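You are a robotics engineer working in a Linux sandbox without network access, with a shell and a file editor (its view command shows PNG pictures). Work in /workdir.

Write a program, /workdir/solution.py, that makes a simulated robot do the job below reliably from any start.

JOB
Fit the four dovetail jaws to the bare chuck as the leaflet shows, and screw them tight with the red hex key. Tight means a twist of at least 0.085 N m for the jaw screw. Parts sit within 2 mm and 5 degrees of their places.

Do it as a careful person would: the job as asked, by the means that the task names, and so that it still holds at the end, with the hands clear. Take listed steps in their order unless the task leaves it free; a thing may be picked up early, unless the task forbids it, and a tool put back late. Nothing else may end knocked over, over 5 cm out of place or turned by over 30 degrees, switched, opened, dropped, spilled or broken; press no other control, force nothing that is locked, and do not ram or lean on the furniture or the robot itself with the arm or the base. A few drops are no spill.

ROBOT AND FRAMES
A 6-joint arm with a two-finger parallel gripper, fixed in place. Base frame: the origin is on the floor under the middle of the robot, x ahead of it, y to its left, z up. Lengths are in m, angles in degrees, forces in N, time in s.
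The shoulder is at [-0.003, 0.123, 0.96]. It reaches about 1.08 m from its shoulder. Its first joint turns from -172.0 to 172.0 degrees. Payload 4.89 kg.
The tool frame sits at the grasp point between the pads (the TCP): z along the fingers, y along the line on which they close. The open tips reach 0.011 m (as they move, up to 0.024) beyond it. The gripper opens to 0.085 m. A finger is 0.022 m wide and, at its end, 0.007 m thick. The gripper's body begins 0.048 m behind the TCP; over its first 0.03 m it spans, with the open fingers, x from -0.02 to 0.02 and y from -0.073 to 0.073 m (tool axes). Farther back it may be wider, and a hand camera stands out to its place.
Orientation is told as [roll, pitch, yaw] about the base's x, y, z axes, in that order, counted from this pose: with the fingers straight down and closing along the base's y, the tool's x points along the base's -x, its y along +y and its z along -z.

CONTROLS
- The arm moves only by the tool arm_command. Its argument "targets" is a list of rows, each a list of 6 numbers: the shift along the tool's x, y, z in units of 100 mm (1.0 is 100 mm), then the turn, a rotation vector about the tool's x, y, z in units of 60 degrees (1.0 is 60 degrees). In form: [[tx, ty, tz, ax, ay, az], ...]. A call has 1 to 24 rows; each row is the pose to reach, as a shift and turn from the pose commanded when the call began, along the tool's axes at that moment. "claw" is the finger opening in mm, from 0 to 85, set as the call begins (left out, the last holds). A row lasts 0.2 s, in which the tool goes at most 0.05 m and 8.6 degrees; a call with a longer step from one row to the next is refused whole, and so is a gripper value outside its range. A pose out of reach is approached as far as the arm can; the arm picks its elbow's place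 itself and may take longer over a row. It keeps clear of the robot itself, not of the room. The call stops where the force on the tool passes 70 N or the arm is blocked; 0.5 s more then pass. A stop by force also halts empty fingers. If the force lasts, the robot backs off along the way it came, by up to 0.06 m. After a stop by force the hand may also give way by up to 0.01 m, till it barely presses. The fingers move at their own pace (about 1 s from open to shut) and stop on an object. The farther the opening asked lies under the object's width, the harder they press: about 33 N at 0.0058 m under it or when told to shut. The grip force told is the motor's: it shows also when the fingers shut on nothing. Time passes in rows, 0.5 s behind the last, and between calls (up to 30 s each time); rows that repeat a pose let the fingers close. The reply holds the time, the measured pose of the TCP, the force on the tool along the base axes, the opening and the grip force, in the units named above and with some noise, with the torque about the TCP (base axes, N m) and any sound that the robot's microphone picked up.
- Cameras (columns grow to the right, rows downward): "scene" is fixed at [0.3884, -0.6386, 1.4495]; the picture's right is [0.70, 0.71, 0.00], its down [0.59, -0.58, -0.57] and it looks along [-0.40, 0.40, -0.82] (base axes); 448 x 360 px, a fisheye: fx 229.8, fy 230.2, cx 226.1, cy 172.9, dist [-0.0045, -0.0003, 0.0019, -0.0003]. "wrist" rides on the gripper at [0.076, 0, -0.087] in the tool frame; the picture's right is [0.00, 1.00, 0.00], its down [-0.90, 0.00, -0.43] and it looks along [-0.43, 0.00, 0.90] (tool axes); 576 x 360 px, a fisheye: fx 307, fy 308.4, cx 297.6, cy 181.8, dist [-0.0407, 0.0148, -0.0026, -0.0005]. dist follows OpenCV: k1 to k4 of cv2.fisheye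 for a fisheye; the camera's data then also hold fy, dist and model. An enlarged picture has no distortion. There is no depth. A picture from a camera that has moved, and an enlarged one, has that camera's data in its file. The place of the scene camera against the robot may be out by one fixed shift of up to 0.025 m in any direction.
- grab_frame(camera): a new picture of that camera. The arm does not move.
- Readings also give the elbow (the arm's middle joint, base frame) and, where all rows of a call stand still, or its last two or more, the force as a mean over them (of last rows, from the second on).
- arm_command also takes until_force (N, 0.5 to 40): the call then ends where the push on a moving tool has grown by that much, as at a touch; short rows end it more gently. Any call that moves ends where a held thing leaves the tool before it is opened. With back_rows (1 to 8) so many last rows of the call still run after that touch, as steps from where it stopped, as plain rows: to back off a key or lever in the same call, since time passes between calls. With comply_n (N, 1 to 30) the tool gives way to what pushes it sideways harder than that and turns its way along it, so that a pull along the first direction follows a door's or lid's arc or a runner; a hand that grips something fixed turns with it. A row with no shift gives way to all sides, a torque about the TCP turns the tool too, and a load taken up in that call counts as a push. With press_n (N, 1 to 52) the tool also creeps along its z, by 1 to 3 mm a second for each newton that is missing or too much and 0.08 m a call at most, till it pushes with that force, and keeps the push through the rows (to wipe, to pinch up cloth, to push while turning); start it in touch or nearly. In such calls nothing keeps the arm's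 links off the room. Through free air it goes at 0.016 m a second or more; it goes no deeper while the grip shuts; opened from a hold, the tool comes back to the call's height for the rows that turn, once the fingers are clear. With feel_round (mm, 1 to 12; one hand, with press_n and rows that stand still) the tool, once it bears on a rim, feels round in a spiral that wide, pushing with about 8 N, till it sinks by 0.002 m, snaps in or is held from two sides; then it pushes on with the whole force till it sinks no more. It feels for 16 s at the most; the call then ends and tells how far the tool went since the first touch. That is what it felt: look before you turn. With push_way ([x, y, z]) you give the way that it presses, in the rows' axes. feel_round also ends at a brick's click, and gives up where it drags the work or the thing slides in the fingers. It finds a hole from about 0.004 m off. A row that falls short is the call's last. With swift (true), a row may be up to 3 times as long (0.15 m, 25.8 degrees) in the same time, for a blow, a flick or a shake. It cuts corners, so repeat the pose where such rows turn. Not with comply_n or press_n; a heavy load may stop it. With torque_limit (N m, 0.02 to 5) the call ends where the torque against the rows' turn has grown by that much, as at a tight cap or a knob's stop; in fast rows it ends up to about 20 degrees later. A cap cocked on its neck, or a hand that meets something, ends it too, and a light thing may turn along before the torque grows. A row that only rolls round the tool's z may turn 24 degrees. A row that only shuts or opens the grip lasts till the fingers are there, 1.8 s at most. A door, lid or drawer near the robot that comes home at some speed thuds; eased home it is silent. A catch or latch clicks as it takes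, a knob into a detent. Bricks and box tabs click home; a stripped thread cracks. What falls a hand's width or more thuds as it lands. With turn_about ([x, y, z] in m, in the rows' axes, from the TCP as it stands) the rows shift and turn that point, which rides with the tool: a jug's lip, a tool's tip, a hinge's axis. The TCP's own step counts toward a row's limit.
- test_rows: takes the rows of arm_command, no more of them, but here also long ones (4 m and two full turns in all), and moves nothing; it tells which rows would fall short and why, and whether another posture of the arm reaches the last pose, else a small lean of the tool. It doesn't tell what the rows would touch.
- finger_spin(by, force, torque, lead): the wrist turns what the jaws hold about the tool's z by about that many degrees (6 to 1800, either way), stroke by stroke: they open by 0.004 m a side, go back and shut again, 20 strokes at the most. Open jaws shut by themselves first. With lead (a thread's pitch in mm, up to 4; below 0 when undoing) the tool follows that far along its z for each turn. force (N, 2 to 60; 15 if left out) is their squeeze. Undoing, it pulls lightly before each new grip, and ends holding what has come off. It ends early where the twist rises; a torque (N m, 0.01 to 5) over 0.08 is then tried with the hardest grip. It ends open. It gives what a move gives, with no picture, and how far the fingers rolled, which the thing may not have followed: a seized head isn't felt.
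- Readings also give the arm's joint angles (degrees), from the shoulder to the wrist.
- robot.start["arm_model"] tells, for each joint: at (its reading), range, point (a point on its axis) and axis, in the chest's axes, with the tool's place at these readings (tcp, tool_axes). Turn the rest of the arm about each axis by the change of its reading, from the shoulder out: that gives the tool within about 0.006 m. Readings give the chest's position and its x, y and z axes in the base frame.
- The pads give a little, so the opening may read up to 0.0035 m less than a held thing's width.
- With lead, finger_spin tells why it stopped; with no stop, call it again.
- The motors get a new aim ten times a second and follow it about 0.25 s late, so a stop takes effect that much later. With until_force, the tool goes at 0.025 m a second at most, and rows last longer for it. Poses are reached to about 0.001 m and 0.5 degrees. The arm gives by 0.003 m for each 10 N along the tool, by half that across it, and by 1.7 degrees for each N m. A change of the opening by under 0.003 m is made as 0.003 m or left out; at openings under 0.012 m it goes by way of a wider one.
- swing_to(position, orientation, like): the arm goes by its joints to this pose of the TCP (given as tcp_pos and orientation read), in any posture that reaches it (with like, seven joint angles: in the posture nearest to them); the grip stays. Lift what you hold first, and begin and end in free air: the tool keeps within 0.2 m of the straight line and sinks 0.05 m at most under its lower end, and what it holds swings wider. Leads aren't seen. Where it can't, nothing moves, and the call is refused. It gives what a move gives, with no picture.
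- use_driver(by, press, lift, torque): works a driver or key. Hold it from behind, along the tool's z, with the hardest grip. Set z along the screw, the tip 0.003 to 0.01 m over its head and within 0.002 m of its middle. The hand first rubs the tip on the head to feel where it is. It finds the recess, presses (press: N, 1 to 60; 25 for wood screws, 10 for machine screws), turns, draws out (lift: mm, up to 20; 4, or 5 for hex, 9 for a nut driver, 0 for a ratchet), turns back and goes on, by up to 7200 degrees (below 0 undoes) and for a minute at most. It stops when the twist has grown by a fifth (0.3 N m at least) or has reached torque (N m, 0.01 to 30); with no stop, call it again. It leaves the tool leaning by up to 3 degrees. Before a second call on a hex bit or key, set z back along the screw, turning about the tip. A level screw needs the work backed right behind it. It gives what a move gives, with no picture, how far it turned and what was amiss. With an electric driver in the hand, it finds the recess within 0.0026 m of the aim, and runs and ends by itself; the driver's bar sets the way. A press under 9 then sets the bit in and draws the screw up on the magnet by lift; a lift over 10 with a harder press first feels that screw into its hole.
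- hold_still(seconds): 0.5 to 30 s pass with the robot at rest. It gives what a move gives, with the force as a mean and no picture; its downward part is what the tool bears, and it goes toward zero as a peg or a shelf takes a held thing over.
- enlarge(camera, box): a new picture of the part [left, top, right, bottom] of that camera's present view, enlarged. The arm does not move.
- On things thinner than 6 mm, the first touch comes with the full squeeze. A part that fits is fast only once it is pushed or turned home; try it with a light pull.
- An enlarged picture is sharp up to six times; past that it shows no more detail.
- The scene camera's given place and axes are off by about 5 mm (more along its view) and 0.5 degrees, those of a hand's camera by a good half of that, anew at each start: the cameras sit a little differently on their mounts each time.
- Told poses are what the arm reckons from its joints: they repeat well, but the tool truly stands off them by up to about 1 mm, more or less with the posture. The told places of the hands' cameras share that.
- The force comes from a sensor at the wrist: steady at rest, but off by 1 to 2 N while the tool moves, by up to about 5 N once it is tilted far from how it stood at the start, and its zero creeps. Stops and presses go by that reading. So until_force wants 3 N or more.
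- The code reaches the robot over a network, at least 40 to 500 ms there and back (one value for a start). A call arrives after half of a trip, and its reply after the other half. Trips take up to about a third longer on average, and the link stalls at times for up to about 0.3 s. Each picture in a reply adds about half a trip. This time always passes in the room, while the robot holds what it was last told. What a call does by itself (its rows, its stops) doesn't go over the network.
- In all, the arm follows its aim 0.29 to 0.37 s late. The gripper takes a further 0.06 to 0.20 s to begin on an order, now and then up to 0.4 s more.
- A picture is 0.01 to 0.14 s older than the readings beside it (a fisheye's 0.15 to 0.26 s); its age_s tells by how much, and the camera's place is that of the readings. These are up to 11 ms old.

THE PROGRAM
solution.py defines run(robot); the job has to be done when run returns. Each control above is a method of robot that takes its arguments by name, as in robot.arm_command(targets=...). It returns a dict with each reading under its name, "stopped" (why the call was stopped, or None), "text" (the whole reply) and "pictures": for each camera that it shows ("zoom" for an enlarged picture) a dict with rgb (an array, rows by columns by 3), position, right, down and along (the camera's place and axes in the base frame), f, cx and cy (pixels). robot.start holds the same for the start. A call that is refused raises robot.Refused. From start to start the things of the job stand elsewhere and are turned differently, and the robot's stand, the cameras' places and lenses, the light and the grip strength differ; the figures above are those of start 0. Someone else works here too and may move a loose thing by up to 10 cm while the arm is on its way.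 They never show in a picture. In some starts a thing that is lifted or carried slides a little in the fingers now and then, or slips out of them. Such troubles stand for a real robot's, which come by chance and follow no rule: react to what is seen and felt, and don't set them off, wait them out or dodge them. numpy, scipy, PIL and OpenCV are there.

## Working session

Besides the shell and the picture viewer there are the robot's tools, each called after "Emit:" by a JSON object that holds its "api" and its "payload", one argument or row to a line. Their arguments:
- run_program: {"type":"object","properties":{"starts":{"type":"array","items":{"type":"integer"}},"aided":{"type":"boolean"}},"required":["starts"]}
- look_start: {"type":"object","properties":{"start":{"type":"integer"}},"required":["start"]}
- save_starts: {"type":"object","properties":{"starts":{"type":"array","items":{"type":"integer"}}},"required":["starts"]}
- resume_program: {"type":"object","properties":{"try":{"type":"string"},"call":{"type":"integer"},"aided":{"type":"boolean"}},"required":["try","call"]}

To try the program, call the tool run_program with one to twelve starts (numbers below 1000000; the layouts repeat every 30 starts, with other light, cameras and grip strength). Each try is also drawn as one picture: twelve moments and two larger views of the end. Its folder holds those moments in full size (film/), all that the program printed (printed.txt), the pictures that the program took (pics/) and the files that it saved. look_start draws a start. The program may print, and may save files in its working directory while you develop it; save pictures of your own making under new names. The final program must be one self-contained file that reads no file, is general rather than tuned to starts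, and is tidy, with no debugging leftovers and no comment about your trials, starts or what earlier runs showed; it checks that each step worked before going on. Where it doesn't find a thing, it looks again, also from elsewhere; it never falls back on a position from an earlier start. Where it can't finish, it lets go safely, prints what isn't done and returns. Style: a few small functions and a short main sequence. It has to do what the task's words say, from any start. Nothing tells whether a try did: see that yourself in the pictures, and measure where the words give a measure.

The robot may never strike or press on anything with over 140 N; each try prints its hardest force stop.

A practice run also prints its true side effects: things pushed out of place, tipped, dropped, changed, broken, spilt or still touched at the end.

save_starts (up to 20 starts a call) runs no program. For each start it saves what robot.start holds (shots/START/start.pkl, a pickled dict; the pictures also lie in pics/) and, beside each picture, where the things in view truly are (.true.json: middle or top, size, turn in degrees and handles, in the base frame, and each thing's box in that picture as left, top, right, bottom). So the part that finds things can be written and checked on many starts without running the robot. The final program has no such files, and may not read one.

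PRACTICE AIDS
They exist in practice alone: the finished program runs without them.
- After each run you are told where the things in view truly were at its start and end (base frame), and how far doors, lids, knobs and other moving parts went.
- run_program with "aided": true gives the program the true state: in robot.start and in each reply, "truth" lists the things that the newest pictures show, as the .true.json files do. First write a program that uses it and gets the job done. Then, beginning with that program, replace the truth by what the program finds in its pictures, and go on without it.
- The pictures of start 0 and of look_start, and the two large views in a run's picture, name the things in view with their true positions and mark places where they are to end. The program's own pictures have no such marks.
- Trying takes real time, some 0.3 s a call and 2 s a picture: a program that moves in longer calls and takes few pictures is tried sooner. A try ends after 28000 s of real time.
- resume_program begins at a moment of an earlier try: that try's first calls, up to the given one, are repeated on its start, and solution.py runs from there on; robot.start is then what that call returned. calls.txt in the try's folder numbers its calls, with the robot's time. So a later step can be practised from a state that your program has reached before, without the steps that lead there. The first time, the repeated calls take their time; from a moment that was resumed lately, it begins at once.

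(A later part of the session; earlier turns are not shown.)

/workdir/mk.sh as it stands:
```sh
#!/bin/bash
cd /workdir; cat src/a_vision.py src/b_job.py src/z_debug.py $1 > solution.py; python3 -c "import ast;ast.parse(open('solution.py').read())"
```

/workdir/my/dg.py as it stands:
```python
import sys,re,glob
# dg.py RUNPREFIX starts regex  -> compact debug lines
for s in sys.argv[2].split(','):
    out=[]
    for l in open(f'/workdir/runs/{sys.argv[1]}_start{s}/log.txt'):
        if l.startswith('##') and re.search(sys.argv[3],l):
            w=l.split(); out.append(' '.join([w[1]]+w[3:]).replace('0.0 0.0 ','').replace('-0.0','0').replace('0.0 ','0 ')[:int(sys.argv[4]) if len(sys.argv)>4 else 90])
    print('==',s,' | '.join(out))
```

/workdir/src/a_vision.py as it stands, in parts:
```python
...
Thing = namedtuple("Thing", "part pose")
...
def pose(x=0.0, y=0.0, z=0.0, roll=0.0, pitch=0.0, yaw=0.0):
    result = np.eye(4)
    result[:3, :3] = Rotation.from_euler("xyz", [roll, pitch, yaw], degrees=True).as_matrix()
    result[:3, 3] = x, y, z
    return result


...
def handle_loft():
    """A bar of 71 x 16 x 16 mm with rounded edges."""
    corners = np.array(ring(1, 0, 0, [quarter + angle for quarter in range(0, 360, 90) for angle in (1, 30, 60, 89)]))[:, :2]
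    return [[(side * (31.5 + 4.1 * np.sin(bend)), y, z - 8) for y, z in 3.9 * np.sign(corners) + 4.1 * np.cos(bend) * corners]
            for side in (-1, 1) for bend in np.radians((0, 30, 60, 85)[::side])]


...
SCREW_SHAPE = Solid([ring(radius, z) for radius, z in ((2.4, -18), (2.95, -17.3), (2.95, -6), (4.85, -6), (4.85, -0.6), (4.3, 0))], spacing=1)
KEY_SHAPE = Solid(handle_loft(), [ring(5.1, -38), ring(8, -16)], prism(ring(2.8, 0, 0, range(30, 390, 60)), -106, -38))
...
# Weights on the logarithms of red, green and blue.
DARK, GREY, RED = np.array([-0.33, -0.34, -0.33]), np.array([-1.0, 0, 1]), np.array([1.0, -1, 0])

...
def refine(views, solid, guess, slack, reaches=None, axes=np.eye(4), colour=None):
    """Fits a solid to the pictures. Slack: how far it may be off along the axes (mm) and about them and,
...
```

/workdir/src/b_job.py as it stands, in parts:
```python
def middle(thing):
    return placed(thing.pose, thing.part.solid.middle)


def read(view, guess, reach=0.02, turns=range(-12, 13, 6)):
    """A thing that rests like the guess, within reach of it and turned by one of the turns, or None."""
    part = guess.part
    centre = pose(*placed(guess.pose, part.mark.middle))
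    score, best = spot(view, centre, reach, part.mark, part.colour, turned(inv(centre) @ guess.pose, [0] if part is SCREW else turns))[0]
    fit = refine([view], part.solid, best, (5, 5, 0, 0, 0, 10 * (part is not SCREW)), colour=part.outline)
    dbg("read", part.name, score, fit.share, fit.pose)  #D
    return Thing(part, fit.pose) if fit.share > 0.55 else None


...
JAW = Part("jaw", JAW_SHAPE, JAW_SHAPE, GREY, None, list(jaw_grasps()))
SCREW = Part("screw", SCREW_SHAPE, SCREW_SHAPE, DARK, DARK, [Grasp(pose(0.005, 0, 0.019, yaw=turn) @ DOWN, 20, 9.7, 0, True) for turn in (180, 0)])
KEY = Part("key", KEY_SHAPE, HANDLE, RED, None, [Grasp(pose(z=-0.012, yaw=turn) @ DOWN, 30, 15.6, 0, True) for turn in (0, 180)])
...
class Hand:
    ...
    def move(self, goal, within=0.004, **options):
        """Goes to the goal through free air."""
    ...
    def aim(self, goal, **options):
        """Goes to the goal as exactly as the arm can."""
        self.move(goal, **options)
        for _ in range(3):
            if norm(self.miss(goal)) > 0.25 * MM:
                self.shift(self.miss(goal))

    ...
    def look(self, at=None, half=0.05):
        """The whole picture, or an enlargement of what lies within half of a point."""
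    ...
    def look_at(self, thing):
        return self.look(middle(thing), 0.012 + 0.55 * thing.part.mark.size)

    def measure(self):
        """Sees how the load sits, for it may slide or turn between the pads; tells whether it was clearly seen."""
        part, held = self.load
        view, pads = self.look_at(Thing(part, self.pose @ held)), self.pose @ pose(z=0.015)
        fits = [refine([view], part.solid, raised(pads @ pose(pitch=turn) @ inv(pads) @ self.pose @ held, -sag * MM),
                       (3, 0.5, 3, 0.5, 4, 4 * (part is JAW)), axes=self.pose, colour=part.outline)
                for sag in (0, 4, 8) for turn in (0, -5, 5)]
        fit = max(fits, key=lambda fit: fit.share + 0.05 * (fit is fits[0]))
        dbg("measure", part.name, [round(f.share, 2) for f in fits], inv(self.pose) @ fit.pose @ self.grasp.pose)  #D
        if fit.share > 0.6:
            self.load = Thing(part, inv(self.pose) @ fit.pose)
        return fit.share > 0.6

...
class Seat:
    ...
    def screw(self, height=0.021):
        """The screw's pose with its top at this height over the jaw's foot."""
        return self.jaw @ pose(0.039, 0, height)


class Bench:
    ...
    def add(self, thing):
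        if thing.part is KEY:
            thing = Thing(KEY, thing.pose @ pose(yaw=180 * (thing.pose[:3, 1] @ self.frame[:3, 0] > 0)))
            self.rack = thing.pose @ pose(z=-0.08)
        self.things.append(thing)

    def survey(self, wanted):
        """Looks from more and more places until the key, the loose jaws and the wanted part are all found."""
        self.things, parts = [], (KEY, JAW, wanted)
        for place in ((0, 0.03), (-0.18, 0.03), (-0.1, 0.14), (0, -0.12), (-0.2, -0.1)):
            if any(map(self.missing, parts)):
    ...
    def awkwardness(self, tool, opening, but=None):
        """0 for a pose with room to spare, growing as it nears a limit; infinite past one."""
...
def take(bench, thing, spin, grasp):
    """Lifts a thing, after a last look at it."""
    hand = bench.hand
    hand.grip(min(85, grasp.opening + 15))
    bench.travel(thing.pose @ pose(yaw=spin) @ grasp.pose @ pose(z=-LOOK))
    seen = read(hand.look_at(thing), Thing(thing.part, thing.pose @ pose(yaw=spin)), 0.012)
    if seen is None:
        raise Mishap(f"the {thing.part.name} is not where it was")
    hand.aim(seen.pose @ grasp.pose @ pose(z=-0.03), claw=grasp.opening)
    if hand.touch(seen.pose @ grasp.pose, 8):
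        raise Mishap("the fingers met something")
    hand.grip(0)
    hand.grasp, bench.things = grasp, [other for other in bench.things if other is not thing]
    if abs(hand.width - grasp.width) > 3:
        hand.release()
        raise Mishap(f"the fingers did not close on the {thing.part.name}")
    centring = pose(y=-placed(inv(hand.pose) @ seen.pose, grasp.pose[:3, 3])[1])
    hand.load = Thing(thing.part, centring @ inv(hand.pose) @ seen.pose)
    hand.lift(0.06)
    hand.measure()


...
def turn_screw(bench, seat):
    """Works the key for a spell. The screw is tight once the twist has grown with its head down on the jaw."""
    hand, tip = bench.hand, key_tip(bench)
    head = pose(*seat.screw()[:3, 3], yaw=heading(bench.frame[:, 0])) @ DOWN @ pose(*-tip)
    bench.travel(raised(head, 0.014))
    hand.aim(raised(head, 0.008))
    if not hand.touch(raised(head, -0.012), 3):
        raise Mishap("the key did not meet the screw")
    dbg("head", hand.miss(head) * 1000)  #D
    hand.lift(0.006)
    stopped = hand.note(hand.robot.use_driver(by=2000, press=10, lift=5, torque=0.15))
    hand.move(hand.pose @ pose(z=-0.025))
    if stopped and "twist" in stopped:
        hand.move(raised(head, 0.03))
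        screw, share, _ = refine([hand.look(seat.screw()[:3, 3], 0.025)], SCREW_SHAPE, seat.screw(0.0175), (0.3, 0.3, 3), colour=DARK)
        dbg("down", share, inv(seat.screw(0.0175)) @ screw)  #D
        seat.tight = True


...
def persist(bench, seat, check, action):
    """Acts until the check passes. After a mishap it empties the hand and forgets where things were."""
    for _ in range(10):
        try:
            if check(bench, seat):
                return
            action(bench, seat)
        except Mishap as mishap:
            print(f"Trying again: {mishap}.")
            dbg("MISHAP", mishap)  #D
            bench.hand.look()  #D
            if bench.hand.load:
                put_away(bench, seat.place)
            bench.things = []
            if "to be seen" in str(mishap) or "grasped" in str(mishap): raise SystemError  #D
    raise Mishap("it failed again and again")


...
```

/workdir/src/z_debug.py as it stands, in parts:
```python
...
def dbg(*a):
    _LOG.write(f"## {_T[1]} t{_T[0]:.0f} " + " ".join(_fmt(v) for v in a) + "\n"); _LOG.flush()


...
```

```bash
cd /workdir; python3 my/dg.py 018 7 'measure screw|MISHAP|read screw' 130 | tr '|' '\n' | head -40; python3 - <<'E'
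import re
a=open('src/a_vision.py').read()
a=a.replace("3.9 * np.sign(corners) + 4.1 * np.cos(bend) * corners","3.6 * np.sign(corners) + 4.2 * np.cos(bend) * corners").replace("(side * (31.5 + 4.1 * np.sin(bend)), y, z - 8)","(side * (31.3 + 4.2 * np.sin(bend)), y, z - 8)")
a=a.replace("DARK, GREY, RED = np.array([-0.33, -0.34, -0.33]), np.array([-1.0, 0, 1]), np.array([1.0, -1, 0])","DARK, GREY, BLACK, RED = np.array([(-0.33, -0.34, -0.33), (-1, 0, 1), (-1.5, 0, 0.8), (1, -1, 0)])")
open('src/a_vision.py','w').write(a)
E
cat my/t19.py | head -40
```

```text
== 7 204 read screw 0.779 0.887 <514.3 443.5 783.0 -129.7> 
 205 read screw 0.801 0.855 <543.8 478.8 783.0 -129.7> 
 206 read screw 0.800 0.885 <573.2 514.1 783.0 -129.7> 
 207 read screw 0.803 0.871 <602.7 549.3 783.0 -129.7> 
 211 read screw 0.802 0.850 <602.4 549.5 783.0 -129.7> 
 219 measure screw (0.940 0.920 0.840 0.860 0.830 0.560 0.240 0.270 0.210) <-0.1 0 -0.4 -0.1 -0.9 0.1> 
 223 measure screw (0.620 0.700 0.450 0.700 0.720 0.390 0.350 0.520 0.360) <0.2 -0.1 3.7 -0.1 -5.2 0.1> 
 242 read screw 0.804 0.825 <573.1 514.2 783.0 50.3> 
 250 measure screw (0.950 0.920 0.820 0.540 0.750 0.510 0.380 0.420 0.410) <0.7 0 -0.6 0.1 -1.1 0.3> 
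 254 measure screw (0.890 0.910 0.830 0.980 0.800 0.630 0.330 0.440 0.290) <-0.5 -0.1 1.4 0.1 -0.9 0.3> 
 273 read screw 0.797 0.860 <543.9 478.8 783.0 50.3> 
 281 measure screw (0.820 0.800 0.710 0.920 0.750 0.560 0.350 0.440 0.350) <-0.4 0 2.5 -0.1 0 0> 
 285 measure screw (0.800 0.670 0.760 0.810 0.780 0.580 0.340 0.370 0.260) <0.1 -0.1 1.8 -0.1 -0.2 0> 
 303 read screw 0.805 0.800 <513.9 443.5 783.0 -129.7> 
 311 measure screw (0.850 0.820 0.740 0.820 0.730 0.530 0.210 0.280 0.230) <-0.3 0.1 -0.2 0.4 -0.7 0.2> 
 315 measure screw (0.610 0.640 0.450 0.650 0.620 0.420 0.240 0.670 0.300) <-0.4 0 7.2 0.4 -7.2 0.2> 
 332 read screw 0.724 0.694 <512.7 447.6 783.0 -129.7> 
 336 read screw 0.644 0.456 <512.6 443.9 783.0 -129.7> 
 336 MISHAP the screw is not where it was 
 345 read screw 0.721 0.661 <512.5 447.6 783.0 -129.7> 
 349 read screw 0.639 0.544 <512.5 443.9 783.0 -129.7> 
 349 MISHAP the screw is not where it was 
 358 read screw 0.724 0.645 <512.7 447.6 783.0 -129.7> 
 362 read screw 0.644 0.526 <512.8 444.0 783.0 -129.7> 
 362 MISHAP the screw is not where it was 
 371 read screw 0.724 0.677 <512.7 447.4 783.0 -129.7> 
 375 read screw 0.642 0.509 <512.7 443.9 783.0 -129.7> 
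 375 MISHAP the screw is not where it was 
 384 read screw 0.725 0.661 <512.6 447.8 783.0 -129.7> 
 388 read screw 0.645 0.439 <512.4 443.8 783.0 -129.7> 
 388 MISHAP the screw is not where it was 
 397 read screw 0.722 0.645 <512.5 447.4 783.0 -129.7> 
 401 read screw 0.642 0.509 <512.4 444.0 783.0 -129.7> 
 401 MISHAP the screw is not where it was 
 410 read screw 0.726 0.726 <512.6 447.6 783.0 -129.7> 
 414 read screw 0.642 0.491 <513.0 444.1 783.0 -129.7> 
 414 MISHAP the screw is not where it was 
 423 read screw 0.721 0.645 <512.5 447.7 783.0 -129.7> 
 427 read screw 0.639 0.456 <512.6 444.0 783.0 -129.7> 
 427 MISHAP the screw is not where it was 
from o3 import *
from multiprocessing import Pool
S=SCREW_SHAPE
def rd(R):
    out=[]
    for l in open('/workdir/runs/'+R+'/log.txt'):
        if 'read screw' in l: out.append((int(l.split()[1]),pose(*(np.array(re.findall('<(.*?)>',l)[0].split(),float)*[MM,MM,MM,1,1,1]))))
    return out
sets={'true':[],'empty':[],'held':[],'in':[],'hole':[]}
for R in ('018_start3','018_start7'):
    ch,err=cal(R)
    for c,p in rd(R)[:14]: sets['empty' if R=='018_start7' and c>320 else 'true'].append((runview(R,c,err),p))
for s in (0,5,9,13):
    R=f'014_start{s}'; ch,err=cal(R); RS=logged(R,'read_screw'); HS=logged(R,'held_screw')
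    for k,yaw in enumerate((-90,90,0,180)):
        sets['true'].append((runview(R,RS[2*k][0],err),RS[2*k][1]))
        for c2,_ in HS[2*k:2*k+2]:
            v=runview(R,c2,err); sets['held'].append((v,v.tool@inv(pose(.005,0,.019,yaw=0 if k==2 else 180)@DOWN)))
        g=ch@pose(z=-.003,yaw=yaw)@pose(.039,0,.021)
        sets['in'].append((runview(R,RS[2*k+1][0],err),g)); sets['hole'].append((runview(R,logged(R,'seated')[4+k][0],err),g))
def go(col):
    col=np.array(col); o=str(col)
    for k,L in sets.items():
        r=[]
        for v,p in L:
            sc=0
            if k in('true','empty'):
                c=pose(*placed(p,S.middle)); sc,p=spot(v,c,.012,S,col,[inv(c)@p])[0]
            r.append((sc,refine([v],S,p,(3,.5,3,.5,4) if k=='held' else (2,2,1*(k in('in','hole'))),axes=v.tool,colour=col).share))
        r=np.array(r); o+=f'\n   {k} score {r[:,0].min():.2f}-{r[:,0].max():.2f} share {np.percentile(r[:,1],[0,20,50,100])}'
    return o
if __name__=='__main__':
    with Pool(2) as P: print('\n'.join(P.map(go,[DARK,(-1,0,0),(-1.2,0,.4),(-1.5,0,.8)])))
```

```bash
cd /workdir; python3 - <<'E'
b=open('src/b_job.py').read()
def rep(x,y):
    global b
    assert b.count(x)==1,(b.count(x),x)
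    b=b.replace(x,y)
rep("return Thing(part, fit.pose) if fit.share > 0.55 else None","return Thing(part, fit.pose) if fit.share > 0.55 and score > 0.55 * (part is SCREW) else None")
rep('SCREW_SHAPE, SCREW_SHAPE, DARK, DARK','SCREW_SHAPE, SCREW_SHAPE, BLACK, DARK')
rep("for sag in (0, 4, 8) for turn in (0, -5, 5)]","for sag in (0, 4, 8)[:2 + (part is not SCREW)] for turn in (0, -5, 5)]")
rep("fit.share + 0.05 * (fit is fits[0])","fit.share + 0.15 * (fit is fits[0])")
rep("""        if fit.share > 0.6:
            self.load = Thing(part, inv(self.pose) @ fit.pose)
        return fit.share > 0.6""","""        if fit.share > 0.7:
            self.load = Thing(part, inv(self.pose) @ fit.pose)
        return fit.share > 0.7""")
rep("""    hand.aim(seen.pose @ grasp.pose @ pose(z=-0.03), claw=grasp.opening)
""","""    if thing.part is KEY:
        front = hand.look_at(seen)
        side = min((hand.pose @ pose(yaw=turn) for turn in (70, -70)), key=lambda tool: bench.awkwardness(tool, 45, thing))
        hand.move(side)
        fit = refine([front, hand.look(middle(seen), 0.06)], KEY_SHAPE, seen.pose, (3, 3, 1, 3, 3, 3))
        dbg("lean", fit.share, inv(seen.pose) @ fit.pose)  #D
        seen = Thing(KEY, fit.pose)
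    hand.aim(seen.pose @ grasp.pose @ pose(z=-0.03), claw=grasp.opening)
""")
rep("        seat.tight = True\n","        seat.tight = screw[2, 3] < seat.screw(0.02)[2, 3]\n")
rep("    for _ in range(10):\n        try:","    for _ in range(14):\n        try:")
open('src/b_job.py','w').write(b)
E
./mk.sh
```

```text
(no output)
```

Emit:
{"api": "run_program", "payload": {
  "starts": [4,6,8,10,11,12,14,15,16,17,18,19],
  "aided": true
}}

```text
start 4: the program ran to its end; ended at 1533 s after 572 calls; force stops 0; side effects: none; picture: runs/019_start4/film.png
truly, at the start (base frame, m): dovetail jaw middle [0.77, 0.228, 0.753], turned 154.0 degrees; dovetail jaw middle [0.898, 0.093, 0.753], turned -26.0 degrees; dovetail jaw middle [0.658, 0.094, 0.753], turned -5.0 degrees; dovetail jaw middle [0.583, 0.242, 0.753], turned -11.0 degrees; jaw screw middle [0.597, -0.08, 0.774], turned -171.0 degrees; jaw screw middle [0.643, -0.073, 0.774], turned -171.0 degrees; jaw screw middle [0.688, -0.066, 0.774], turned -171.0 degrees; jaw screw middle [0.734, -0.059, 0.774], turned -171.0 degrees; red hex key middle [0.787, -0.051, 0.797], turned -81.0 degrees; screw rack middle [0.688, -0.066, 0.758], turned -81.0 degrees; miniature volcano bowl middle [0.62, -0.2, 0.751], turned -70.0 degrees; cherry egg cup middle [0.705, -0.2, 0.76], turned -90.0 degrees
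truly, at the end (base frame, m): dovetail jaw middle [0.812, 0.075, 0.829], turned 1.0 degrees; dovetail jaw middle [0.747, 0.074, 0.829], turned -179.0 degrees; dovetail jaw middle [0.78, 0.107, 0.829], turned 90.0 degrees; dovetail jaw middle [0.78, 0.042, 0.829], turned -90.0 degrees; jaw screw middle [0.741, 0.075, 0.823], turned 157.0 degrees; jaw screw middle [0.78, 0.114, 0.823], turned -106.0 degrees; jaw screw middle [0.78, 0.036, 0.823], turned -140.0 degrees; red hex key middle [0.787, -0.053, 0.797], turned -81.0 degrees; screw rack middle [0.688, -0.066, 0.758], turned -81.0 degrees; chuck jaws leaflet middle [1.104, 0.088, 0.873], turned -89.0 degrees
truly, parts that move: postal carton left wall turns from 90 (shut) to 0 (open) degrees: 2 at the start, 2 to 2 on the way, 2 at the end; postal carton left bottom flap turns from 90 (shut) to 0 (open) degrees: 0 at the start, 0 to 0 on the way, 0 at the end; postal carton left top flap turns from 90 (shut) to 0 (open) degrees: 0 at the start, 0 to 0 on the way, 0 at the end; postal carton front bottom flap turns from 90 (shut) to 0 (open) degrees: 0 at the start, 0 to 0 on the way, 0 at the end

start 6: the program ran to its end; ended at 309 s after 206 calls; force stops 0; side effects: none; picture: runs/019_start6/film.png
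truly, at the start (base frame, m): dovetail jaw middle [0.921, 0.209, 0.753], turned 95.0 degrees; dovetail jaw middle [0.651, 0.257, 0.753], turned -35.0 degrees; dovetail jaw middle [0.674, 0.404, 0.753], turned -64.0 degrees; dovetail jaw middle [0.762, 0.431, 0.753], turned 135.0 degrees; jaw screw middle [0.629, 0.07, 0.774], turned 172.0 degrees; jaw screw middle [0.675, 0.064, 0.774], turned 172.0 degrees; jaw screw middle [0.72, 0.058, 0.774], turned 172.0 degrees
truly, at the end (base frame, m): dovetail jaw middle [0.813, 0.225, 0.829], turned 0.0 degrees; dovetail jaw middle [0.629, 0.161, 0.76], turned 10.0 degrees; dovetail jaw middle [0.78, 0.192, 0.829], turned -90.0 degrees; dovetail jaw middle [0.78, 0.257, 0.829], turned 90.0 degrees; jaw screw middle [0.629, 0.07, 0.774], turned 172.0 degrees; jaw screw middle [0.675, 0.064, 0.774], turned 172.0 degrees; jaw screw middle [0.72, 0.058, 0.774], turned 172.0 degrees; red hex key middle [0.819, 0.044, 0.797], turned -98.0 degrees; screw rack middle [0.72, 0.058, 0.758], turned -98.0 degrees; miniature volcano bowl middle [0.62, -0.05, 0.751], turned -70.0 degrees; cherry egg cup middle [0.705, -0.05, 0.76], turned -90.0 degrees; purpleheart ring box middle [0.62, -0.135, 0.76], turned -90.0 degrees
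Trying again: the jaw slipped out of the fingers.
Trying again: no jaw is to be seen.
o {part.name} is to be seen")
<run_path>.Mishap: no jaw is to be seen

During handling of the above exception, another exception occurred:

Traceback (most recent call last):
  File "solution.py", line 905, in run
    _run(_Spy(robot))
    ~~~~^^^^^^^^^^^^^
  File "solution.py", line 842, in run
    persist(bench, seat, check, action)
    ~~~~~~~^^^^^^^^^^^^^^^^^^^^^^^^^^^^
  File "solution.py", line 832, in persist
    if "to be seen" in str(mishap) or "grasped" in str(mishap): raise SystemError  #D
                                                                ^^^^^^^^^^^^^^^^^
SystemError

start 8: the program ran to its end; ended at 1394 s after 500 calls; force stops 0; side effects: none; picture: runs/019_start8/film.png
truly, at the start (base frame, m): dovetail jaw middle [0.883, 0.236, 0.753], turned 9.0 degrees; dovetail jaw middle [0.892, 0.054, 0.753], turned 162.0 degrees; dovetail jaw middle [0.576, 0.19, 0.753], turned 175.0 degrees; dovetail jaw middle [0.73, 0.32, 0.753], turned 119.0 degrees
truly, at the end (base frame, m): dovetail jaw middle [0.78, 0.092, 0.829], turned -91.0 degrees; dovetail jaw middle [0.747, 0.125, 0.829], turned -179.0 degrees; dovetail jaw middle [0.813, 0.125, 0.829], turned 0.0 degrees; dovetail jaw middle [0.78, 0.158, 0.829], turned 90.0 degrees; jaw screw middle [0.741, 0.125, 0.823], turned 162.0 degrees; jaw screw middle [0.78, 0.164, 0.823], turned -115.0 degrees; jaw screw middle [0.78, 0.086, 0.823], turned -128.0 degrees; red hex key middle [0.863, -0.055, 0.797], turned -92.0 degrees; chuck jaws leaflet middle [1.075, 0.118, 0.873], turned -84.0 degrees; screw rack middle [0.763, -0.052, 0.758], turned -92.0 degrees
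truly, parts that move: postal carton left top flap turns from 90 (shut) to 0 (open) degrees: 0 at the start, 0 to 0 on the way, 0 at the end
Trying again: the fingers did not close on the jaw.

start 10: the program ran to its end; ended at 800 s after 385 calls; force stops 0; side effects: cj key is still touched; picture: runs/019_start10/film.png
truly, at the start (base frame, m): dovetail jaw middle [0.914, 0.015, 0.753], turned -49.0 degrees; dovetail jaw middle [0.617, -0.068, 0.753], turned -47.0 degrees; dovetail jaw middle [0.651, 0.123, 0.753], turned -52.0 degrees; dovetail jaw middle [0.897, 0.106, 0.753], turned -115.0 degrees; jaw screw middle [0.742, -0.157, 0.774], turned -155.0 degrees; jaw screw middle [0.867, -0.099, 0.774], turned -155.0 degrees; miniature volcano bowl middle [0.62, -0.25, 0.751], turned -70.0 degrees; cherry egg cup middle [0.705, -0.25, 0.76], turned -90.0 degrees; purpleheart ring box middle [0.62, -0.335, 0.76], turned -90.0 degrees; walnut napkin ring middle [0.705, -0.335, 0.756], turned -90.0 degrees; address label middle [0.85, -0.3, 0.815], turned -90.0 degrees; screw rack middle [0.826, -0.118, 0.758], turned -65.0 degrees; red hex key middle [0.916, -0.076, 0.797], turned -65.0 degrees; label feeder middle [0.876, -0.3, 0.777], turned -90.0 degrees; postal carton left bottom flap middle [0.645, -0.47, 0.748], turned to 0.0 degrees (shut 90.0, open 0.0); postal carton left wall middle [0.73, -0.47, 0.748], turned to 2.0 degrees (shut 90.0, open 0.0)
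truly, at the end (base frame, m): dovetail jaw middle [0.747, 0.025, 0.829], turned 180.0 degrees; dovetail jaw middle [0.78, 0.057, 0.829], turned 89.0 degrees; dovetail jaw middle [0.813, 0.025, 0.829], turned 0.0 degrees; dovetail jaw middle [0.78, -0.007, 0.829], turned -90.0 degrees; jaw screw middle [0.741, 0.025, 0.827], turned 180.0 degrees; jaw screw middle [0.819, 0.025, 0.827], turned -148.0 degrees; jaw screw middle [0.78, 0.064, 0.827], turned -126.0 degrees; jaw screw middle [0.78, -0.014, 0.825], turned 0.0 degrees; red hex key middle [0.918, -0.073, 0.852], turned -65.0 degrees; chuck jaws leaflet middle [1.076, -0.079, 0.873], turned -94.0 degrees; screw rack middle [0.826, -0.118, 0.758], turned -65.0 degrees; address label middle [0.85, -0.3, 0.815], turned -90.0 degrees; label feeder middle [0.876, -0.3, 0.777], turned -90.0 degrees; cherry egg cup middle [0.705, -0.25, 0.76], turned -90.0 degrees; walnut napkin ring middle [0.705, -0.335, 0.756], turned -90.0 degrees; miniature volcano bowl middle [0.62, -0.25, 0.751], turned -70.0 degrees
truly, parts that move: postal carton left bottom flap turns from 90 (shut) to 0 (open) degrees: 0 at the start, 0 to 0 on the way, 0 at the end; postal carton left wall turns from 90 (shut) to 0 (open) degrees: 2 at the start, 2 to 2 on the way, 2 at the end; postal carton front bottom flap turns from 90 (shut) to 0 (open) degrees: 0 at the start, 0 to 0 on the way, 0 at the end
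Trying again: the key did not go in.
^^^^^
  File "solution.py", line 842, in run
    persist(bench, seat, check, action)
    ~~~~~~~^^^^^^^^^^^^^^^^^^^^^^^^^^^^
  File "solution.py", line 830, in persist
    put_away(bench, seat.place)
    ~~~~~~~~^^^^^^^^^^^^^^^^^^^
  File "solution.py", line 707, in put_away
    rack_key(bench)
    ~~~~~~~~^^^^^^^
  File "solution.py", line 700, in rack_key
    insert(bench, raised(hole, 0.08), 0.027, 6)
    ~~~~~~^^^^^^^^^^^^^^^^^^^^^^^^^^^^^^^^^^^^^
  File "solution.py", line 672, in insert
    raise Mishap(f"the {hand.load.part.name} did not go in")
<run_path>.Mishap: the key did not go in

start 11: the program ran to its end; ended at 1541 s after 549 calls; force stops 0; side effects: none; picture: runs/019_start11/film.png
truly, at the start (base frame, m): dovetail jaw middle [0.625, 0.235, 0.753], turned 3.0 degrees; dovetail jaw middle [0.657, 0.039, 0.753], turned -21.0 degrees; dovetail jaw middle [0.902, 0.124, 0.753], turned 125.0 degrees; dovetail jaw middle [0.742, 0.223, 0.753], turned 147.0 degrees
truly, at the end (base frame, m): dovetail jaw middle [0.813, 0.075, 0.829], turned 0.0 degrees; dovetail jaw middle [0.78, 0.042, 0.829], turned -90.0 degrees; dovetail jaw middle [0.747, 0.075, 0.829], turned -179.0 degrees; dovetail jaw middle [0.78, 0.108, 0.829], turned 89.0 degrees; jaw screw middle [0.741, 0.075, 0.823], turned 159.0 degrees; jaw screw middle [0.819, 0.075, 0.823], turned 162.0 degrees; jaw screw middle [0.78, 0.114, 0.823], turned -107.0 degrees; jaw screw middle [0.78, 0.036, 0.823], turned -110.0 degrees; red hex key middle [0.909, -0.118, 0.797], turned -93.0 degrees; screw rack middle [0.809, -0.113, 0.758], turned -93.0 degrees; chuck jaws leaflet middle [1.097, 0.084, 0.873], turned -87.0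 degrees
truly, parts that move: postal carton left top flap turns from 90 (shut) to 0 (open) degrees: 0 at the start, 0 to 0 on the way, 0 at the end; postal carton left wall turns from 90 (shut) to 0 (open) degrees: 2 at the start, 2 to 2 on the way, 2 at the end

start 12: the program ran to its end; ended at 1209 s after 454 calls; force stops 0; side effects: none; picture: runs/019_start12/film.png
truly, at the start (base frame, m): dovetail jaw middle [0.568, 0.048, 0.753], turned -11.0 degrees; dovetail jaw middle [0.819, 0.179, 0.753], turned 12.0 degrees; dovetail jaw middle [0.638, 0.28, 0.753], turned 53.0 degrees; dovetail jaw middle [0.54, 0.144, 0.753], turned -19.0 degrees; jaw screw middle [0.551, -0.051, 0.774], turned 175.0 degrees; purpleheart ring box middle [0.52, -0.235, 0.76], turned -90.0 degrees; walnut napkin ring middle [0.605, -0.235, 0.756], turned -90.0 degrees; miniature volcano bowl middle [0.52, -0.15, 0.751], turned -70.0 degrees; cherry egg cup middle [0.605, -0.15, 0.76], turned -90.0 degrees; address label middle [0.75, -0.2, 0.815], turned -90.0 degrees; postal carton left bottom flap middle [0.545, -0.37, 0.748], turned to 0.0 degrees (shut 90.0, open 0.0); red hex key middle [0.742, -0.068, 0.797], turned -95.0 degrees; postal carton left wall middle [0.63, -0.37, 0.748], turned to 2.0 degrees (shut 90.0, open 0.0); postal carton front bottom flap middle [0.541, -0.4, 0.742], turned to 0.0 degrees (shut 90.0, open 0.0); screw rack middle [0.642, -0.059, 0.758], turned -95.0 degrees; label feeder middle [0.776, -0.2, 0.777], turned -90.0 degrees
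truly, at the end (base frame, m): dovetail jaw middle [0.647, 0.125, 0.829], turned -180.0 degrees; dovetail jaw middle [0.713, 0.125, 0.829], turned 0.0 degrees; dovetail jaw middle [0.68, 0.157, 0.829], turned 89.0 degrees; dovetail jaw middle [0.68, 0.092, 0.829], turned -90.0 degrees; jaw screw middle [0.641, 0.125, 0.823], turned -161.0 degrees; jaw screw middle [0.719, 0.125, 0.823], turned 129.0 degrees; jaw screw middle [0.68, 0.164, 0.823], turned -113.0 degrees; jaw screw middle [0.68, 0.086, 0.823], turned -112.0 degrees; red hex key middle [0.742, -0.067, 0.797], turned -96.0 degrees; screw rack middle [0.642, -0.059, 0.758], turned -95.0 degrees; chuck jaws leaflet middle [1.025, 0.091, 0.873], turned -91.0 degrees
truly, parts that move: postal carton left bottom flap turns from 90 (shut) to 0 (open) degrees: 0 at the start, 0 to 0 on the way, 0 at the end; postal carton left wall turns from 90 (shut) to 0 (open) degrees: 2 at the start, 2 to 2 on the way, 2 at the end; postal carton front bottom flap turns from 90 (shut) to 0 (open) degrees: 0 at the start, 0 to 0 on the way, 0 at the end; postal carton left top flap turns from 90 (shut) to 0 (open) degrees: 0 at the start, 0 to 0 on the way, 0 at the end

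start 14: the program ran to its end; ended at 1425 s after 523 calls; force stops 0; side effects: none; picture: runs/019_start14/film.png
truly, at the start (base frame, m): dovetail jaw middle [0.735, 0.223, 0.753], turned -9.0 degrees; dovetail jaw middle [0.587, 0.302, 0.753], turned -148.0 degrees; dovetail jaw middle [0.679, 0.334, 0.753], turned -145.0 degrees; dovetail jaw middle [0.761, 0.098, 0.753], turned -45.0 degrees; jaw screw middle [0.481, -0.046, 0.774], turned -166.0 degrees; jaw screw middle [0.526, -0.035, 0.774], turned -166.0 degrees; purpleheart ring box middle [0.47, -0.235, 0.76], turned -90.0 degrees; miniature volcano bowl middle [0.47, -0.15, 0.751], turned -70.0 degrees; cherry egg cup middle [0.555, -0.15, 0.76], turned -90.0 degrees; walnut napkin ring middle [0.555, -0.235, 0.756], turned -90.0 degrees; postal carton left bottom flap middle [0.495, -0.37, 0.748], turned to 0.0 degrees (shut 90.0, open 0.0); screw rack middle [0.57, -0.023, 0.758], turned -76.0 degrees; address label middle [0.7, -0.2, 0.815], turned -90.0 degrees; red hex key middle [0.667, 0.002, 0.797], turned -76.0 degrees; postal carton front bottom flap middle [0.491, -0.4, 0.742], turned to 0.0 degrees (shut 90.0, open 0.0); postal carton left wall middle [0.58, -0.37, 0.748], turned to 2.0 degrees (shut 90.0, open 0.0)
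truly, at the end (base frame, m): dovetail jaw middle [0.663, 0.125, 0.829], turned 0.0 degrees; dovetail jaw middle [0.63, 0.157, 0.829], turned 90.0 degrees; dovetail jaw middle [0.597, 0.125, 0.829], turned 180.0 degrees; dovetail jaw middle [0.63, 0.092, 0.829], turned -90.0 degrees; jaw screw middle [0.591, 0.125, 0.823], turned 165.0 degrees; jaw screw middle [0.669, 0.125, 0.823], turned 160.0 degrees; jaw screw middle [0.63, 0.164, 0.823], turned -122.0 degrees; jaw screw middle [0.63, 0.086, 0.823], turned -111.0 degrees; red hex key middle [0.666, 0.0, 0.797], turned -75.0 degrees; screw rack middle [0.57, -0.023, 0.758], turned -76.0 degrees; address label middle [0.7, -0.2, 0.815], turned -90.0 degrees; cherry egg cup middle [0.555, -0.15, 0.76], turned -90.0 degrees; label feeder middle [0.726, -0.2, 0.777], turned -90.0 degrees; miniature volcano bowl middle [0.47, -0.15, 0.751], turned -70.0 degrees; walnut napkin ring middle [0.555, -0.235, 0.756], turned -90.0 degrees; chuck jaws leaflet middle [0.959, 0.059, 0.873], turned -86.0 degrees
truly, parts that move: postal carton left bottom flap turns from 90 (shut) to 0 (open) degrees: 0 at the start, 0 to 0 on the way, 0 at the end; postal carton front bottom flap turns from 90 (shut) to 0 (open) degrees: 0 at the start, 0 to 0 on the way, 0 at the end; postal carton left wall turns from 90 (shut) to 0 (open) degrees: 2 at the start, 2 to 2 on the way, 2 at the end

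start 15: the program ran to its end; ended at 1965 s after 883 calls; force stops 0; side effects: none; picture: runs/019_start15/film.png
truly, at the start (base frame, m): dovetail jaw middle [0.574, 0.302, 0.753], turned 71.0 degrees; dovetail jaw middle [0.763, 0.253, 0.753], turned 81.0 degrees; dovetail jaw middle [0.752, -0.009, 0.753], turned 174.0 degrees; dovetail jaw middle [0.522, -0.017, 0.753], turned 55.0 degrees; jaw screw middle [0.556, -0.121, 0.774], turned -176.0 degrees; miniature volcano bowl middle [0.47, -0.2, 0.751], turned -70.0 degrees; cherry egg cup middle [0.555, -0.2, 0.76], turned -90.0 degrees; screw rack middle [0.648, -0.115, 0.758], turned -86.0 degrees; purpleheart ring box middle [0.47, -0.285, 0.76], turned -90.0 degrees; red hex key middle [0.748, -0.109, 0.797], turned -86.0 degrees; walnut napkin ring middle [0.555, -0.285, 0.756], turned -90.0 degrees; address label middle [0.7, -0.25, 0.815], turned -90.0 degrees; label feeder middle [0.726, -0.25, 0.777], turned -90.0 degrees
truly, at the end (base frame, m): dovetail jaw middle [0.597, 0.075, 0.829], turned -180.0 degrees; dovetail jaw middle [0.663, 0.074, 0.829], turned 0.0 degrees; dovetail jaw middle [0.63, 0.042, 0.829], turned -90.0 degrees; dovetail jaw middle [0.63, 0.108, 0.829], turned 90.0 degrees; jaw screw middle [0.591, 0.075, 0.823], turned 152.0 degrees; jaw screw middle [0.63, 0.036, 0.823], turned -70.0 degrees; screw rack middle [0.648, -0.114, 0.758], turned -87.0 degrees; cherry egg cup middle [0.555, -0.2, 0.76], turned -90.0 degrees; miniature volcano bowl middle [0.47, -0.2, 0.751], turned -70.0 degrees; red hex key middle [0.748, -0.111, 0.797], turned -87.0 degrees; address label middle [0.7, -0.25, 0.815], turned -90.0 degrees; walnut napkin ring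 middle [0.555, -0.285, 0.756], turned -90.0 degrees; label feeder middle [0.726, -0.25, 0.777], turned -90.0 degrees; purpleheart ring box middle [0.47, -0.285, 0.76], turned -90.0 degrees; postal carton left wall middle [0.58, -0.42, 0.748], turned to 2.0 degrees (shut 90.0, open 0.0); postal carton left bottom flap middle [0.495, -0.42, 0.748], turned to 0.0 degrees (shut 90.0, open 0.0)
truly, parts that move: postal carton left bottom flap turns from 90 (shut) to 0 (open) degrees: 0 at the start, 0 to 0 on the way, 0 at the end; postal carton left top flap turns from 90 (shut) to 0 (open) degrees: 0 at the start, 0 to 0 on the way, 0 at the end; postal carton left wall turns from 90 (shut) to 0 (open) degrees: 2 at the start, 2 to 2 on the way, 2 at the end
Traceback (most recent call last):
  File "solution.py", line 905, in run
    _run(_Spy(robot))
    ~~~~^^^^^^^^^^^^^
  File "solution.py", line 843, in run
    persist(bench, seat, tools_are_back, put_tools_back)
    ~~~~~~~^^^^^^^^^^^^^^^^^^^^^^^^^^^^^^^^^^^^^^^^^^^^^
  File "solution.py", line 833, in persist
    raise Mishap("it failed again and again")
<run_path>.Mishap: it failed again and again

start 16: the program ran to its end; ended at 47 s after 23 calls; force stops 0; side effects: none; picture: runs/019_start16/film.png
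truly, at the start (base frame, m): dovetail jaw middle [0.391, 0.391, 0.753], turned 98.0 degrees; dovetail jaw middle [0.414, 0.477, 0.753], turned -135.0 degrees; dovetail jaw middle [0.321, 0.566, 0.753], turned -80.0 degrees; dovetail jaw middle [0.39, 0.696, 0.753], turned 65.0 degrees; jaw screw middle [0.506, 0.323, 0.774], turned -140.0 degrees; jaw screw middle [0.541, 0.353, 0.774], turned -140.0 degrees; jaw screw middle [0.576, 0.382, 0.774], turned -140.0 degrees; jaw screw middle [0.612, 0.412, 0.774], turned -140.0 degrees; postal carton left bottom flap middle [0.753, 0.089, 0.748], turned to 0.0 degrees (shut 90.0, open 0.0); purpleheart ring box middle [0.64, 0.166, 0.76], turned -45.0 degrees; postal carton front bottom flap middle [0.772, 0.064, 0.742], turned to 0.0 degrees (shut 90.0, open 0.0); walnut napkin ring middle [0.7, 0.226, 0.756], turned -45.0 degrees; postal carton left wall middle [0.813, 0.149, 0.748], turned to 2.0 degrees (shut 90.0, open 0.0); miniature volcano bowl middle [0.58, 0.226, 0.751], turned -25.0 degrees; postal carton back bottom flap middle [0.878, -0.042, 0.751], turned to 0.0 degrees (shut 90.0, open 0.0); cherry egg cup middle [0.64, 0.286, 0.76], turned -45.0 degrees
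truly, at the end (base frame, m): dovetail jaw middle [0.391, 0.391, 0.753], turned 98.0 degrees; dovetail jaw middle [0.414, 0.477, 0.753], turned -135.0 degrees; dovetail jaw middle [0.321, 0.566, 0.753], turned -80.0 degrees; dovetail jaw middle [0.39, 0.696, 0.753], turned 65.0 degrees; jaw screw middle [0.506, 0.323, 0.774], turned -140.0 degrees; jaw screw middle [0.541, 0.353, 0.774], turned -140.0 degrees; jaw screw middle [0.576, 0.382, 0.774], turned -140.0 degrees; jaw screw middle [0.612, 0.412, 0.774], turned -140.0 degrees; postal carton back bottom flap middle [0.878, -0.042, 0.751], turned to 0.0 degrees (shut 90.0, open 0.0); postal carton left bottom flap middle [0.753, 0.089, 0.748], turned to 0.0 degrees (shut 90.0, open 0.0); postal carton front bottom flap middle [0.772, 0.064, 0.742], turned to 0.0 degrees (shut 90.0, open 0.0); postal carton back wall middle [0.94, 0.021, 0.751], turned to 178.0 degrees (shut 90.0, open 0.0); postal carton left wall middle [0.813, 0.149, 0.748], turned to 2.0 degrees (shut 90.0, open 0.0)
truly, parts that move: postal carton left bottom flap turns from 90 (shut) to 0 (open) degrees: 0 at the start, 0 to 0 on the way, 0 at the end; postal carton front bottom flap turns from 90 (shut) to 0 (open) degrees: 0 at the start, 0 to 0 on the way, 0 at the end; postal carton left wall turns from 90 (shut) to 0 (open) degrees: 2 at the start, 2 to 2 on the way, 2 at the end; postal carton back bottom flap turns from 90 (shut) to 0 (open) degrees: 0 at the start, 0 to 0 on the way, 0 at the end; postal carton back wall turns from 90 (shut) to 0 (open) degrees: 178 at the start, 178 to 178 on the way, 178 at the end
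Traceback (most recent call last):
  File "solution.py", line 905, in run
    _run(_Spy(robot))
    ~~~~^^^^^^^^^^^^^
  File "solution.py", line 838, in run
    bench = Bench(hand, calibrate(hand, find_chuck(hand)))
                                        ~~~~~~~~~~^^^^^^
  File "solution.py", line 437, in find_chuck
    raise Mishap("the chuck is not to be seen")
<run_path>.Mishap: the chuck is not to be seen

start 17: the program ran to its end; ended at 2118 s after 779 calls; force stops 0; side effects: none; picture: runs/019_start17/film.png
truly, at the start (base frame, m): dovetail jaw middle [0.804, 0.27, 0.753], turned -50.0 degrees; dovetail jaw middle [0.906, 0.218, 0.753], turned 51.0 degrees; dovetail jaw middle [0.604, 0.156, 0.753], turned -47.0 degrees; dovetail jaw middle [0.931, 0.088, 0.753], turned 53.0 degrees; miniature volcano bowl middle [0.62, -0.15, 0.751], turned -70.0 degrees; screw rack middle [0.821, -0.027, 0.758], turned -96.0 degrees; cherry egg cup middle [0.705, -0.15, 0.76], turned -90.0 degrees
truly, at the end (base frame, m): dovetail jaw middle [0.78, 0.092, 0.829], turned -89.0 degrees; dovetail jaw middle [0.78, 0.158, 0.829], turned 89.0 degrees; dovetail jaw middle [0.813, 0.125, 0.829], turned 0.0 degrees; dovetail jaw middle [0.747, 0.125, 0.829], turned -179.0 degrees; jaw screw middle [0.741, 0.125, 0.823], turned 158.0 degrees; jaw screw middle [0.819, 0.125, 0.823], turned 167.0 degrees; jaw screw middle [0.78, 0.164, 0.823], turned -144.0 degrees; jaw screw middle [0.78, 0.086, 0.823], turned -89.0 degrees; red hex key middle [0.92, -0.036, 0.797], turned -96.0 degrees; screw rack middle [0.821, -0.027, 0.758], turned -96.0 degrees; address label middle [0.85, -0.2, 0.815], turned -90.0 degrees; cherry egg cup middle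 [0.705, -0.15, 0.76], turned -90.0 degrees; label feeder middle [0.876, -0.2, 0.777], turned -90.0 degrees; chuck jaws leaflet middle [1.091, 0.041, 0.873], turned -90.0 degrees; miniature volcano bowl middle [0.62, -0.15, 0.751], turned -70.0 degrees; walnut napkin ring middle [0.705, -0.235, 0.756], turned -90.0 degrees
truly, parts that move: postal carton left bottom flap turns from 90 (shut) to 0 (open) degrees: 0 at the start, 0 to 0 on the way, 0 at the end; postal carton left top flap turns from 90 (shut) to 0 (open) degrees: 0 at the start, 0 to 0 on the way, 0 at the end; postal carton left wall turns from 90 (shut) to 0 (open) degrees: 2 at the start, 2 to 2 on the way, 2 at the end; postal carton front top flap turns from 90 (shut) to 0 (open) degrees: 0 at the start, 0 to 0 on the way, 0 at the end
Trying again: the fingers did not close on the jaw.

start 18: the program ran to its end; ended at 1846 s after 845 calls; force stops 0; side effects: none; picture: runs/019_start18/film.png
truly, at the start (base frame, m): dovetail jaw middle [0.817, 0.191, 0.753], turned -171.0 degrees; dovetail jaw middle [0.578, 0.154, 0.753], turned -42.0 degrees; dovetail jaw middle [0.598, 0.409, 0.753], turned 114.0 degrees; dovetail jaw middle [0.719, 0.367, 0.753], turned -111.0 degrees; screw rack middle [0.649, 0.049, 0.758], turned -86.0 degrees
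truly, at the end (base frame, m): dovetail jaw middle [0.647, 0.225, 0.829], turned -179.0 degrees; dovetail jaw middle [0.713, 0.224, 0.829], turned 0.0 degrees; dovetail jaw middle [0.68, 0.257, 0.829], turned 90.0 degrees; dovetail jaw middle [0.68, 0.192, 0.829], turned -90.0 degrees; jaw screw middle [0.641, 0.225, 0.823], turned 160.0 degrees; jaw screw middle [0.719, 0.225, 0.823], turned 157.0 degrees; screw rack middle [0.649, 0.051, 0.758], turned -86.0 degrees; cherry egg cup middle [0.605, -0.05, 0.76], turned -90.0 degrees; miniature volcano bowl middle [0.52, -0.05, 0.751], turned -70.0 degrees; red hex key middle [0.749, 0.054, 0.797], turned -86.0 degrees; walnut napkin ring middle [0.605, -0.135, 0.756], turned -90.0 degrees; purpleheart ring box middle [0.52, -0.135, 0.76], turned -90.0 degrees; address label middle [0.75, -0.1, 0.815], turned -90.0 degrees; label feeder middle [0.776, -0.1, 0.777], turned -90.0 degrees; postal carton left bottom flap middle [0.545, -0.27, 0.748], turned to 0.0 degrees (shut 90.0, open 0.0); postal carton left wall middle [0.63, -0.27, 0.748], turned to 2.0 degrees (shut 90.0, open 0.0)
truly, parts that move: postal carton left bottom flap turns from 90 (shut) to 0 (open) degrees: 0 at the start, 0 to 0 on the way, 0 at the end; postal carton left wall turns from 90 (shut) to 0 (open) degrees: 2 at the start, 2 to 2 on the way, 2 at the end; postal carton left top flap turns from 90 (shut) to 0 (open) degrees: 0 at the start, 0 to 0 on the way, 0 at the end; postal carton front bottom flap turns from 90 (shut) to 0 (open) degrees: 0 at the start, 0 to 0 on the way, 0 at the end
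Traceback (most recent call last):
  File "solution.py", line 905, in run
    _run(_Spy(robot))
    ~~~~^^^^^^^^^^^^^
  File "solution.py", line 843, in run
    persist(bench, seat, tools_are_back, put_tools_back)
    ~~~~~~~^^^^^^^^^^^^^^^^^^^^^^^^^^^^^^^^^^^^^^^^^^^^^
  File "solution.py", line 833, in persist
    raise Mishap("it failed again and again")
<run_path>.Mishap: it failed again and again

start 19: the program ran to its end; ended at 943 s after 427 calls; force stops 0; side effects: none; picture: runs/019_start19/film.png
truly, at the start (base frame, m): dovetail jaw middle [0.541, 0.127, 0.753], turned 75.0 degrees; dovetail jaw middle [0.735, 0.215, 0.753], turned -67.0 degrees; dovetail jaw middle [0.522, 0.233, 0.753], turned -140.0 degrees; dovetail jaw middle [0.539, 0.319, 0.753], turned 89.0 degrees; jaw screw middle [0.567, -0.041, 0.774], turned 167.0 degrees; jaw screw middle [0.612, -0.051, 0.774], turned 167.0 degrees; red hex key middle [0.754, -0.083, 0.797], turned -103.0 degrees; screw rack middle [0.656, -0.061, 0.758], turned -103.0 degrees; cherry egg cup middle [0.605, -0.2, 0.76], turned -90.0 degrees; miniature volcano bowl middle [0.52, -0.2, 0.751], turned -70.0 degrees; address label middle [0.75, -0.25, 0.815], turned -90.0 degrees; purpleheart ring box middle [0.52, -0.285, 0.76], turned -90.0 degrees; walnut napkin ring middle [0.605, -0.285, 0.756], turned -90.0 degrees; label feeder middle [0.776, -0.25, 0.777], turned -90.0 degrees
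truly, at the end (base frame, m): dovetail jaw middle [0.68, 0.107, 0.829], turned 90.0 degrees; dovetail jaw middle [0.68, 0.042, 0.829], turned -90.0 degrees; dovetail jaw middle [0.713, 0.075, 0.829], turned 0.0 degrees; dovetail jaw middle [0.648, 0.075, 0.829], turned 179.0 degrees; red hex key middle [0.535, 0.016, 0.748], turned -63.0 degrees; screw rack middle [0.655, -0.061, 0.758], turned -103.0 degrees; miniature volcano bowl middle [0.52, -0.2, 0.751], turned -70.0 degrees; cherry egg cup middle [0.605, -0.2, 0.76], turned -90.0 degrees; purpleheart ring box middle [0.52, -0.285, 0.76], turned -90.0 degrees; walnut napkin ring middle [0.605, -0.285, 0.756], turned -90.0 degrees
Trying again: the key slipped out of the fingers.
Trying again: no key is to be seen.
o {part.name} is to be seen")
<run_path>.Mishap: no key is to be seen

During handling of the above exception, another exception occurred:

Traceback (most recent call last):
  File "solution.py", line 905, in run
    _run(_Spy(robot))
    ~~~~^^^^^^^^^^^^^
  File "solution.py", line 842, in run
    persist(bench, seat, check, action)
    ~~~~~~~^^^^^^^^^^^^^^^^^^^^^^^^^^^^
  File "solution.py", line 832, in persist
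    if "to be seen" in str(mishap) or "grasped" in str(mishap): raise SystemError  #D
                                                                ^^^^^^^^^^^^^^^^^
SystemError
```

```bash
cd /workdir; for s in 4 6 8 10 11 12 14 15 16 17 18 19; do python3 my/dg.py 019 $s 'MISHAP|down|lean' 60; done; python3 my/dg.py 019 16 'find_chuck'
```

```text
== 4 290 lean 0.821 <-0.3 -0.1 -0.7 1.3 -0.3 0.0> | 348 down 0.200 <-0.3 0 -0.5 0.0> | 396 down 0.873 <-0.1 0 -0.4 0.0> | 420 lean 0.806 <-0.9 0.1 -1.1 0.6 -4.2 0> | 482 down 0.679 <0 0.2 0.3 0> | 529 lean 0.820 <-0.3 0 -1.0 1.4 -0.3 0> | 552 down 0.821 <0 -0.1 -0.2 0>
== 6 114 MISHAP the jaw slipped out of the fingers | 205 MISHAP no jaw is to be seen
== 8 76 MISHAP the fingers did not close on the jaw | 315 lean 0.738 <-0.5 -0.1 -0.4 1.3 -0.3 -0.1> | 374 down 0.327 <-0.4 0 0.2 0.0> | 413 down 0.855 <-0.2 0 -1.0 0.0> | 440 down 0.586 <0 0.2 -1.7 0> | 480 down 0.845 <0 -0.1 0.5 0.0>
== 10 293 lean 0.877 <-0.4 0 -1.0 0.8 0 0.1> | 351 MISHAP the key did not go in
== 11 289 lean 0.793 <-0.4 -0.1 -0.3 1.0 -0.3 0> | 352 down 0.564 <-0.5 0 -0.4 0> | 404 down 0.873 <--0.2 0.0> | 457 lean 0.820 <-0.6 0.1 -0.6 1.1 -0.5 -0.1> | 491 down 0.625 <0 0.2 -0.6 0> | 527 down 0.857 <0 -0.2 -0.2 0.0>
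== 12 283 lean 0.827 <-0.5 0 -0.8 1.2 -0.5 -0.1> | 319 down 0.836 <0.2 0 0 0.0> | 358 down 0.873 <0.2 0 -0.4 0.0> | 382 down 0.643 <0 0.2 0.5 0> | 434 down 0.857 <-0.1 -0.2 1.7 0.0>
== 14 286 lean 0.775 <-0.4 0 -1.0 1.3 -0.3 -0.1> | 347 down 0.527 <-0.4 0 -1.0 0.0> | 397 down 0.873 <0 0.1 -1.1 0.0> | 434 lean 0.829 <-0.5 0.1 -0.6 0.4 -2.1 -0.1> | 457 down 0.643 <0 -0.1 1.4 0.0> | 493 down 0.839 <0 -0.1 1.4 0>
== 15 300 lean 0.861 <-0.7 -0.2 -0.9 1.4 -0.4 0.0> | 358 down 0.327 <-0.4 0 -1.6 0> | 411 down 0.426 <-0.4 0 -1.2 0.0> | 448 lean 0.835 <-0.5 -0.2 -0.9 2.2 -0.9 -0.1> | 496 down 0.536 <0 0.3 -0.8 0> | 532 down 0.821 <0 -0.1 0.9 0.0>
== 16 
== 17 112 MISHAP the fingers did not close on the jaw | 337 lean 0.875 <-0.6 -0.9 -0.3 0.1> | 373 lean 0.770 <-1.0 0 -1.1 0.7 -4.4 0.0> | 430 down 0.855 <-0.3 0 -0.6 0.0> | 483 lean 0.832 <-0.7 0 -0.3 0.1 -3.8 0.1> | 514 down 0.873 <-0.2 0 -0.6 0> | 579 lean 0.862 <-0.5 -0.1 0 -0.5 -1.5 0.1> | 626 lean 0.838 <-0.6 0 -0.3 -0.8 -4.2 0.1> | 663 down 0.554 <0 0.2 0.4 0> | 690 lean 0.782 <-0.5 0 -0.4 -1.1 -4.2 0.2> | 748 down 0.839 <0 -0.2 -0.4 0.0>
== 18 285 lean 0.844 <-0.4 -0.1 -0.7 1.0 -0.3 -0.1> | 330 down 0.836 <-0.3 0 -0.3 0> | 369 down 0.873 <--0.7 0.0> | 408 down 0.673 <0 0.1 0 0.0> | 457 lean 0.830 <-0.5 -0.2 -0.8 1.1 -0.3 0.0> | 493 down 0.857 <0 0.1 1.4 0>
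== 19 304 lean 0.805 <-0.4 -0.2 -1.2 1.7 -0.5 0> | 378 down 0.273 <-0.4 0 -0.3 0> | 406 MISHAP the key slipped out of the fingers | 426 MISHAP no key is to be seen
== 16 18 find_chuck 0.526 0.102 <1182.7 382.8 818.0 48.2> | 21 find_chuck 0.501 0.060 <1026.0 -124.3 818.0 83.4>
```

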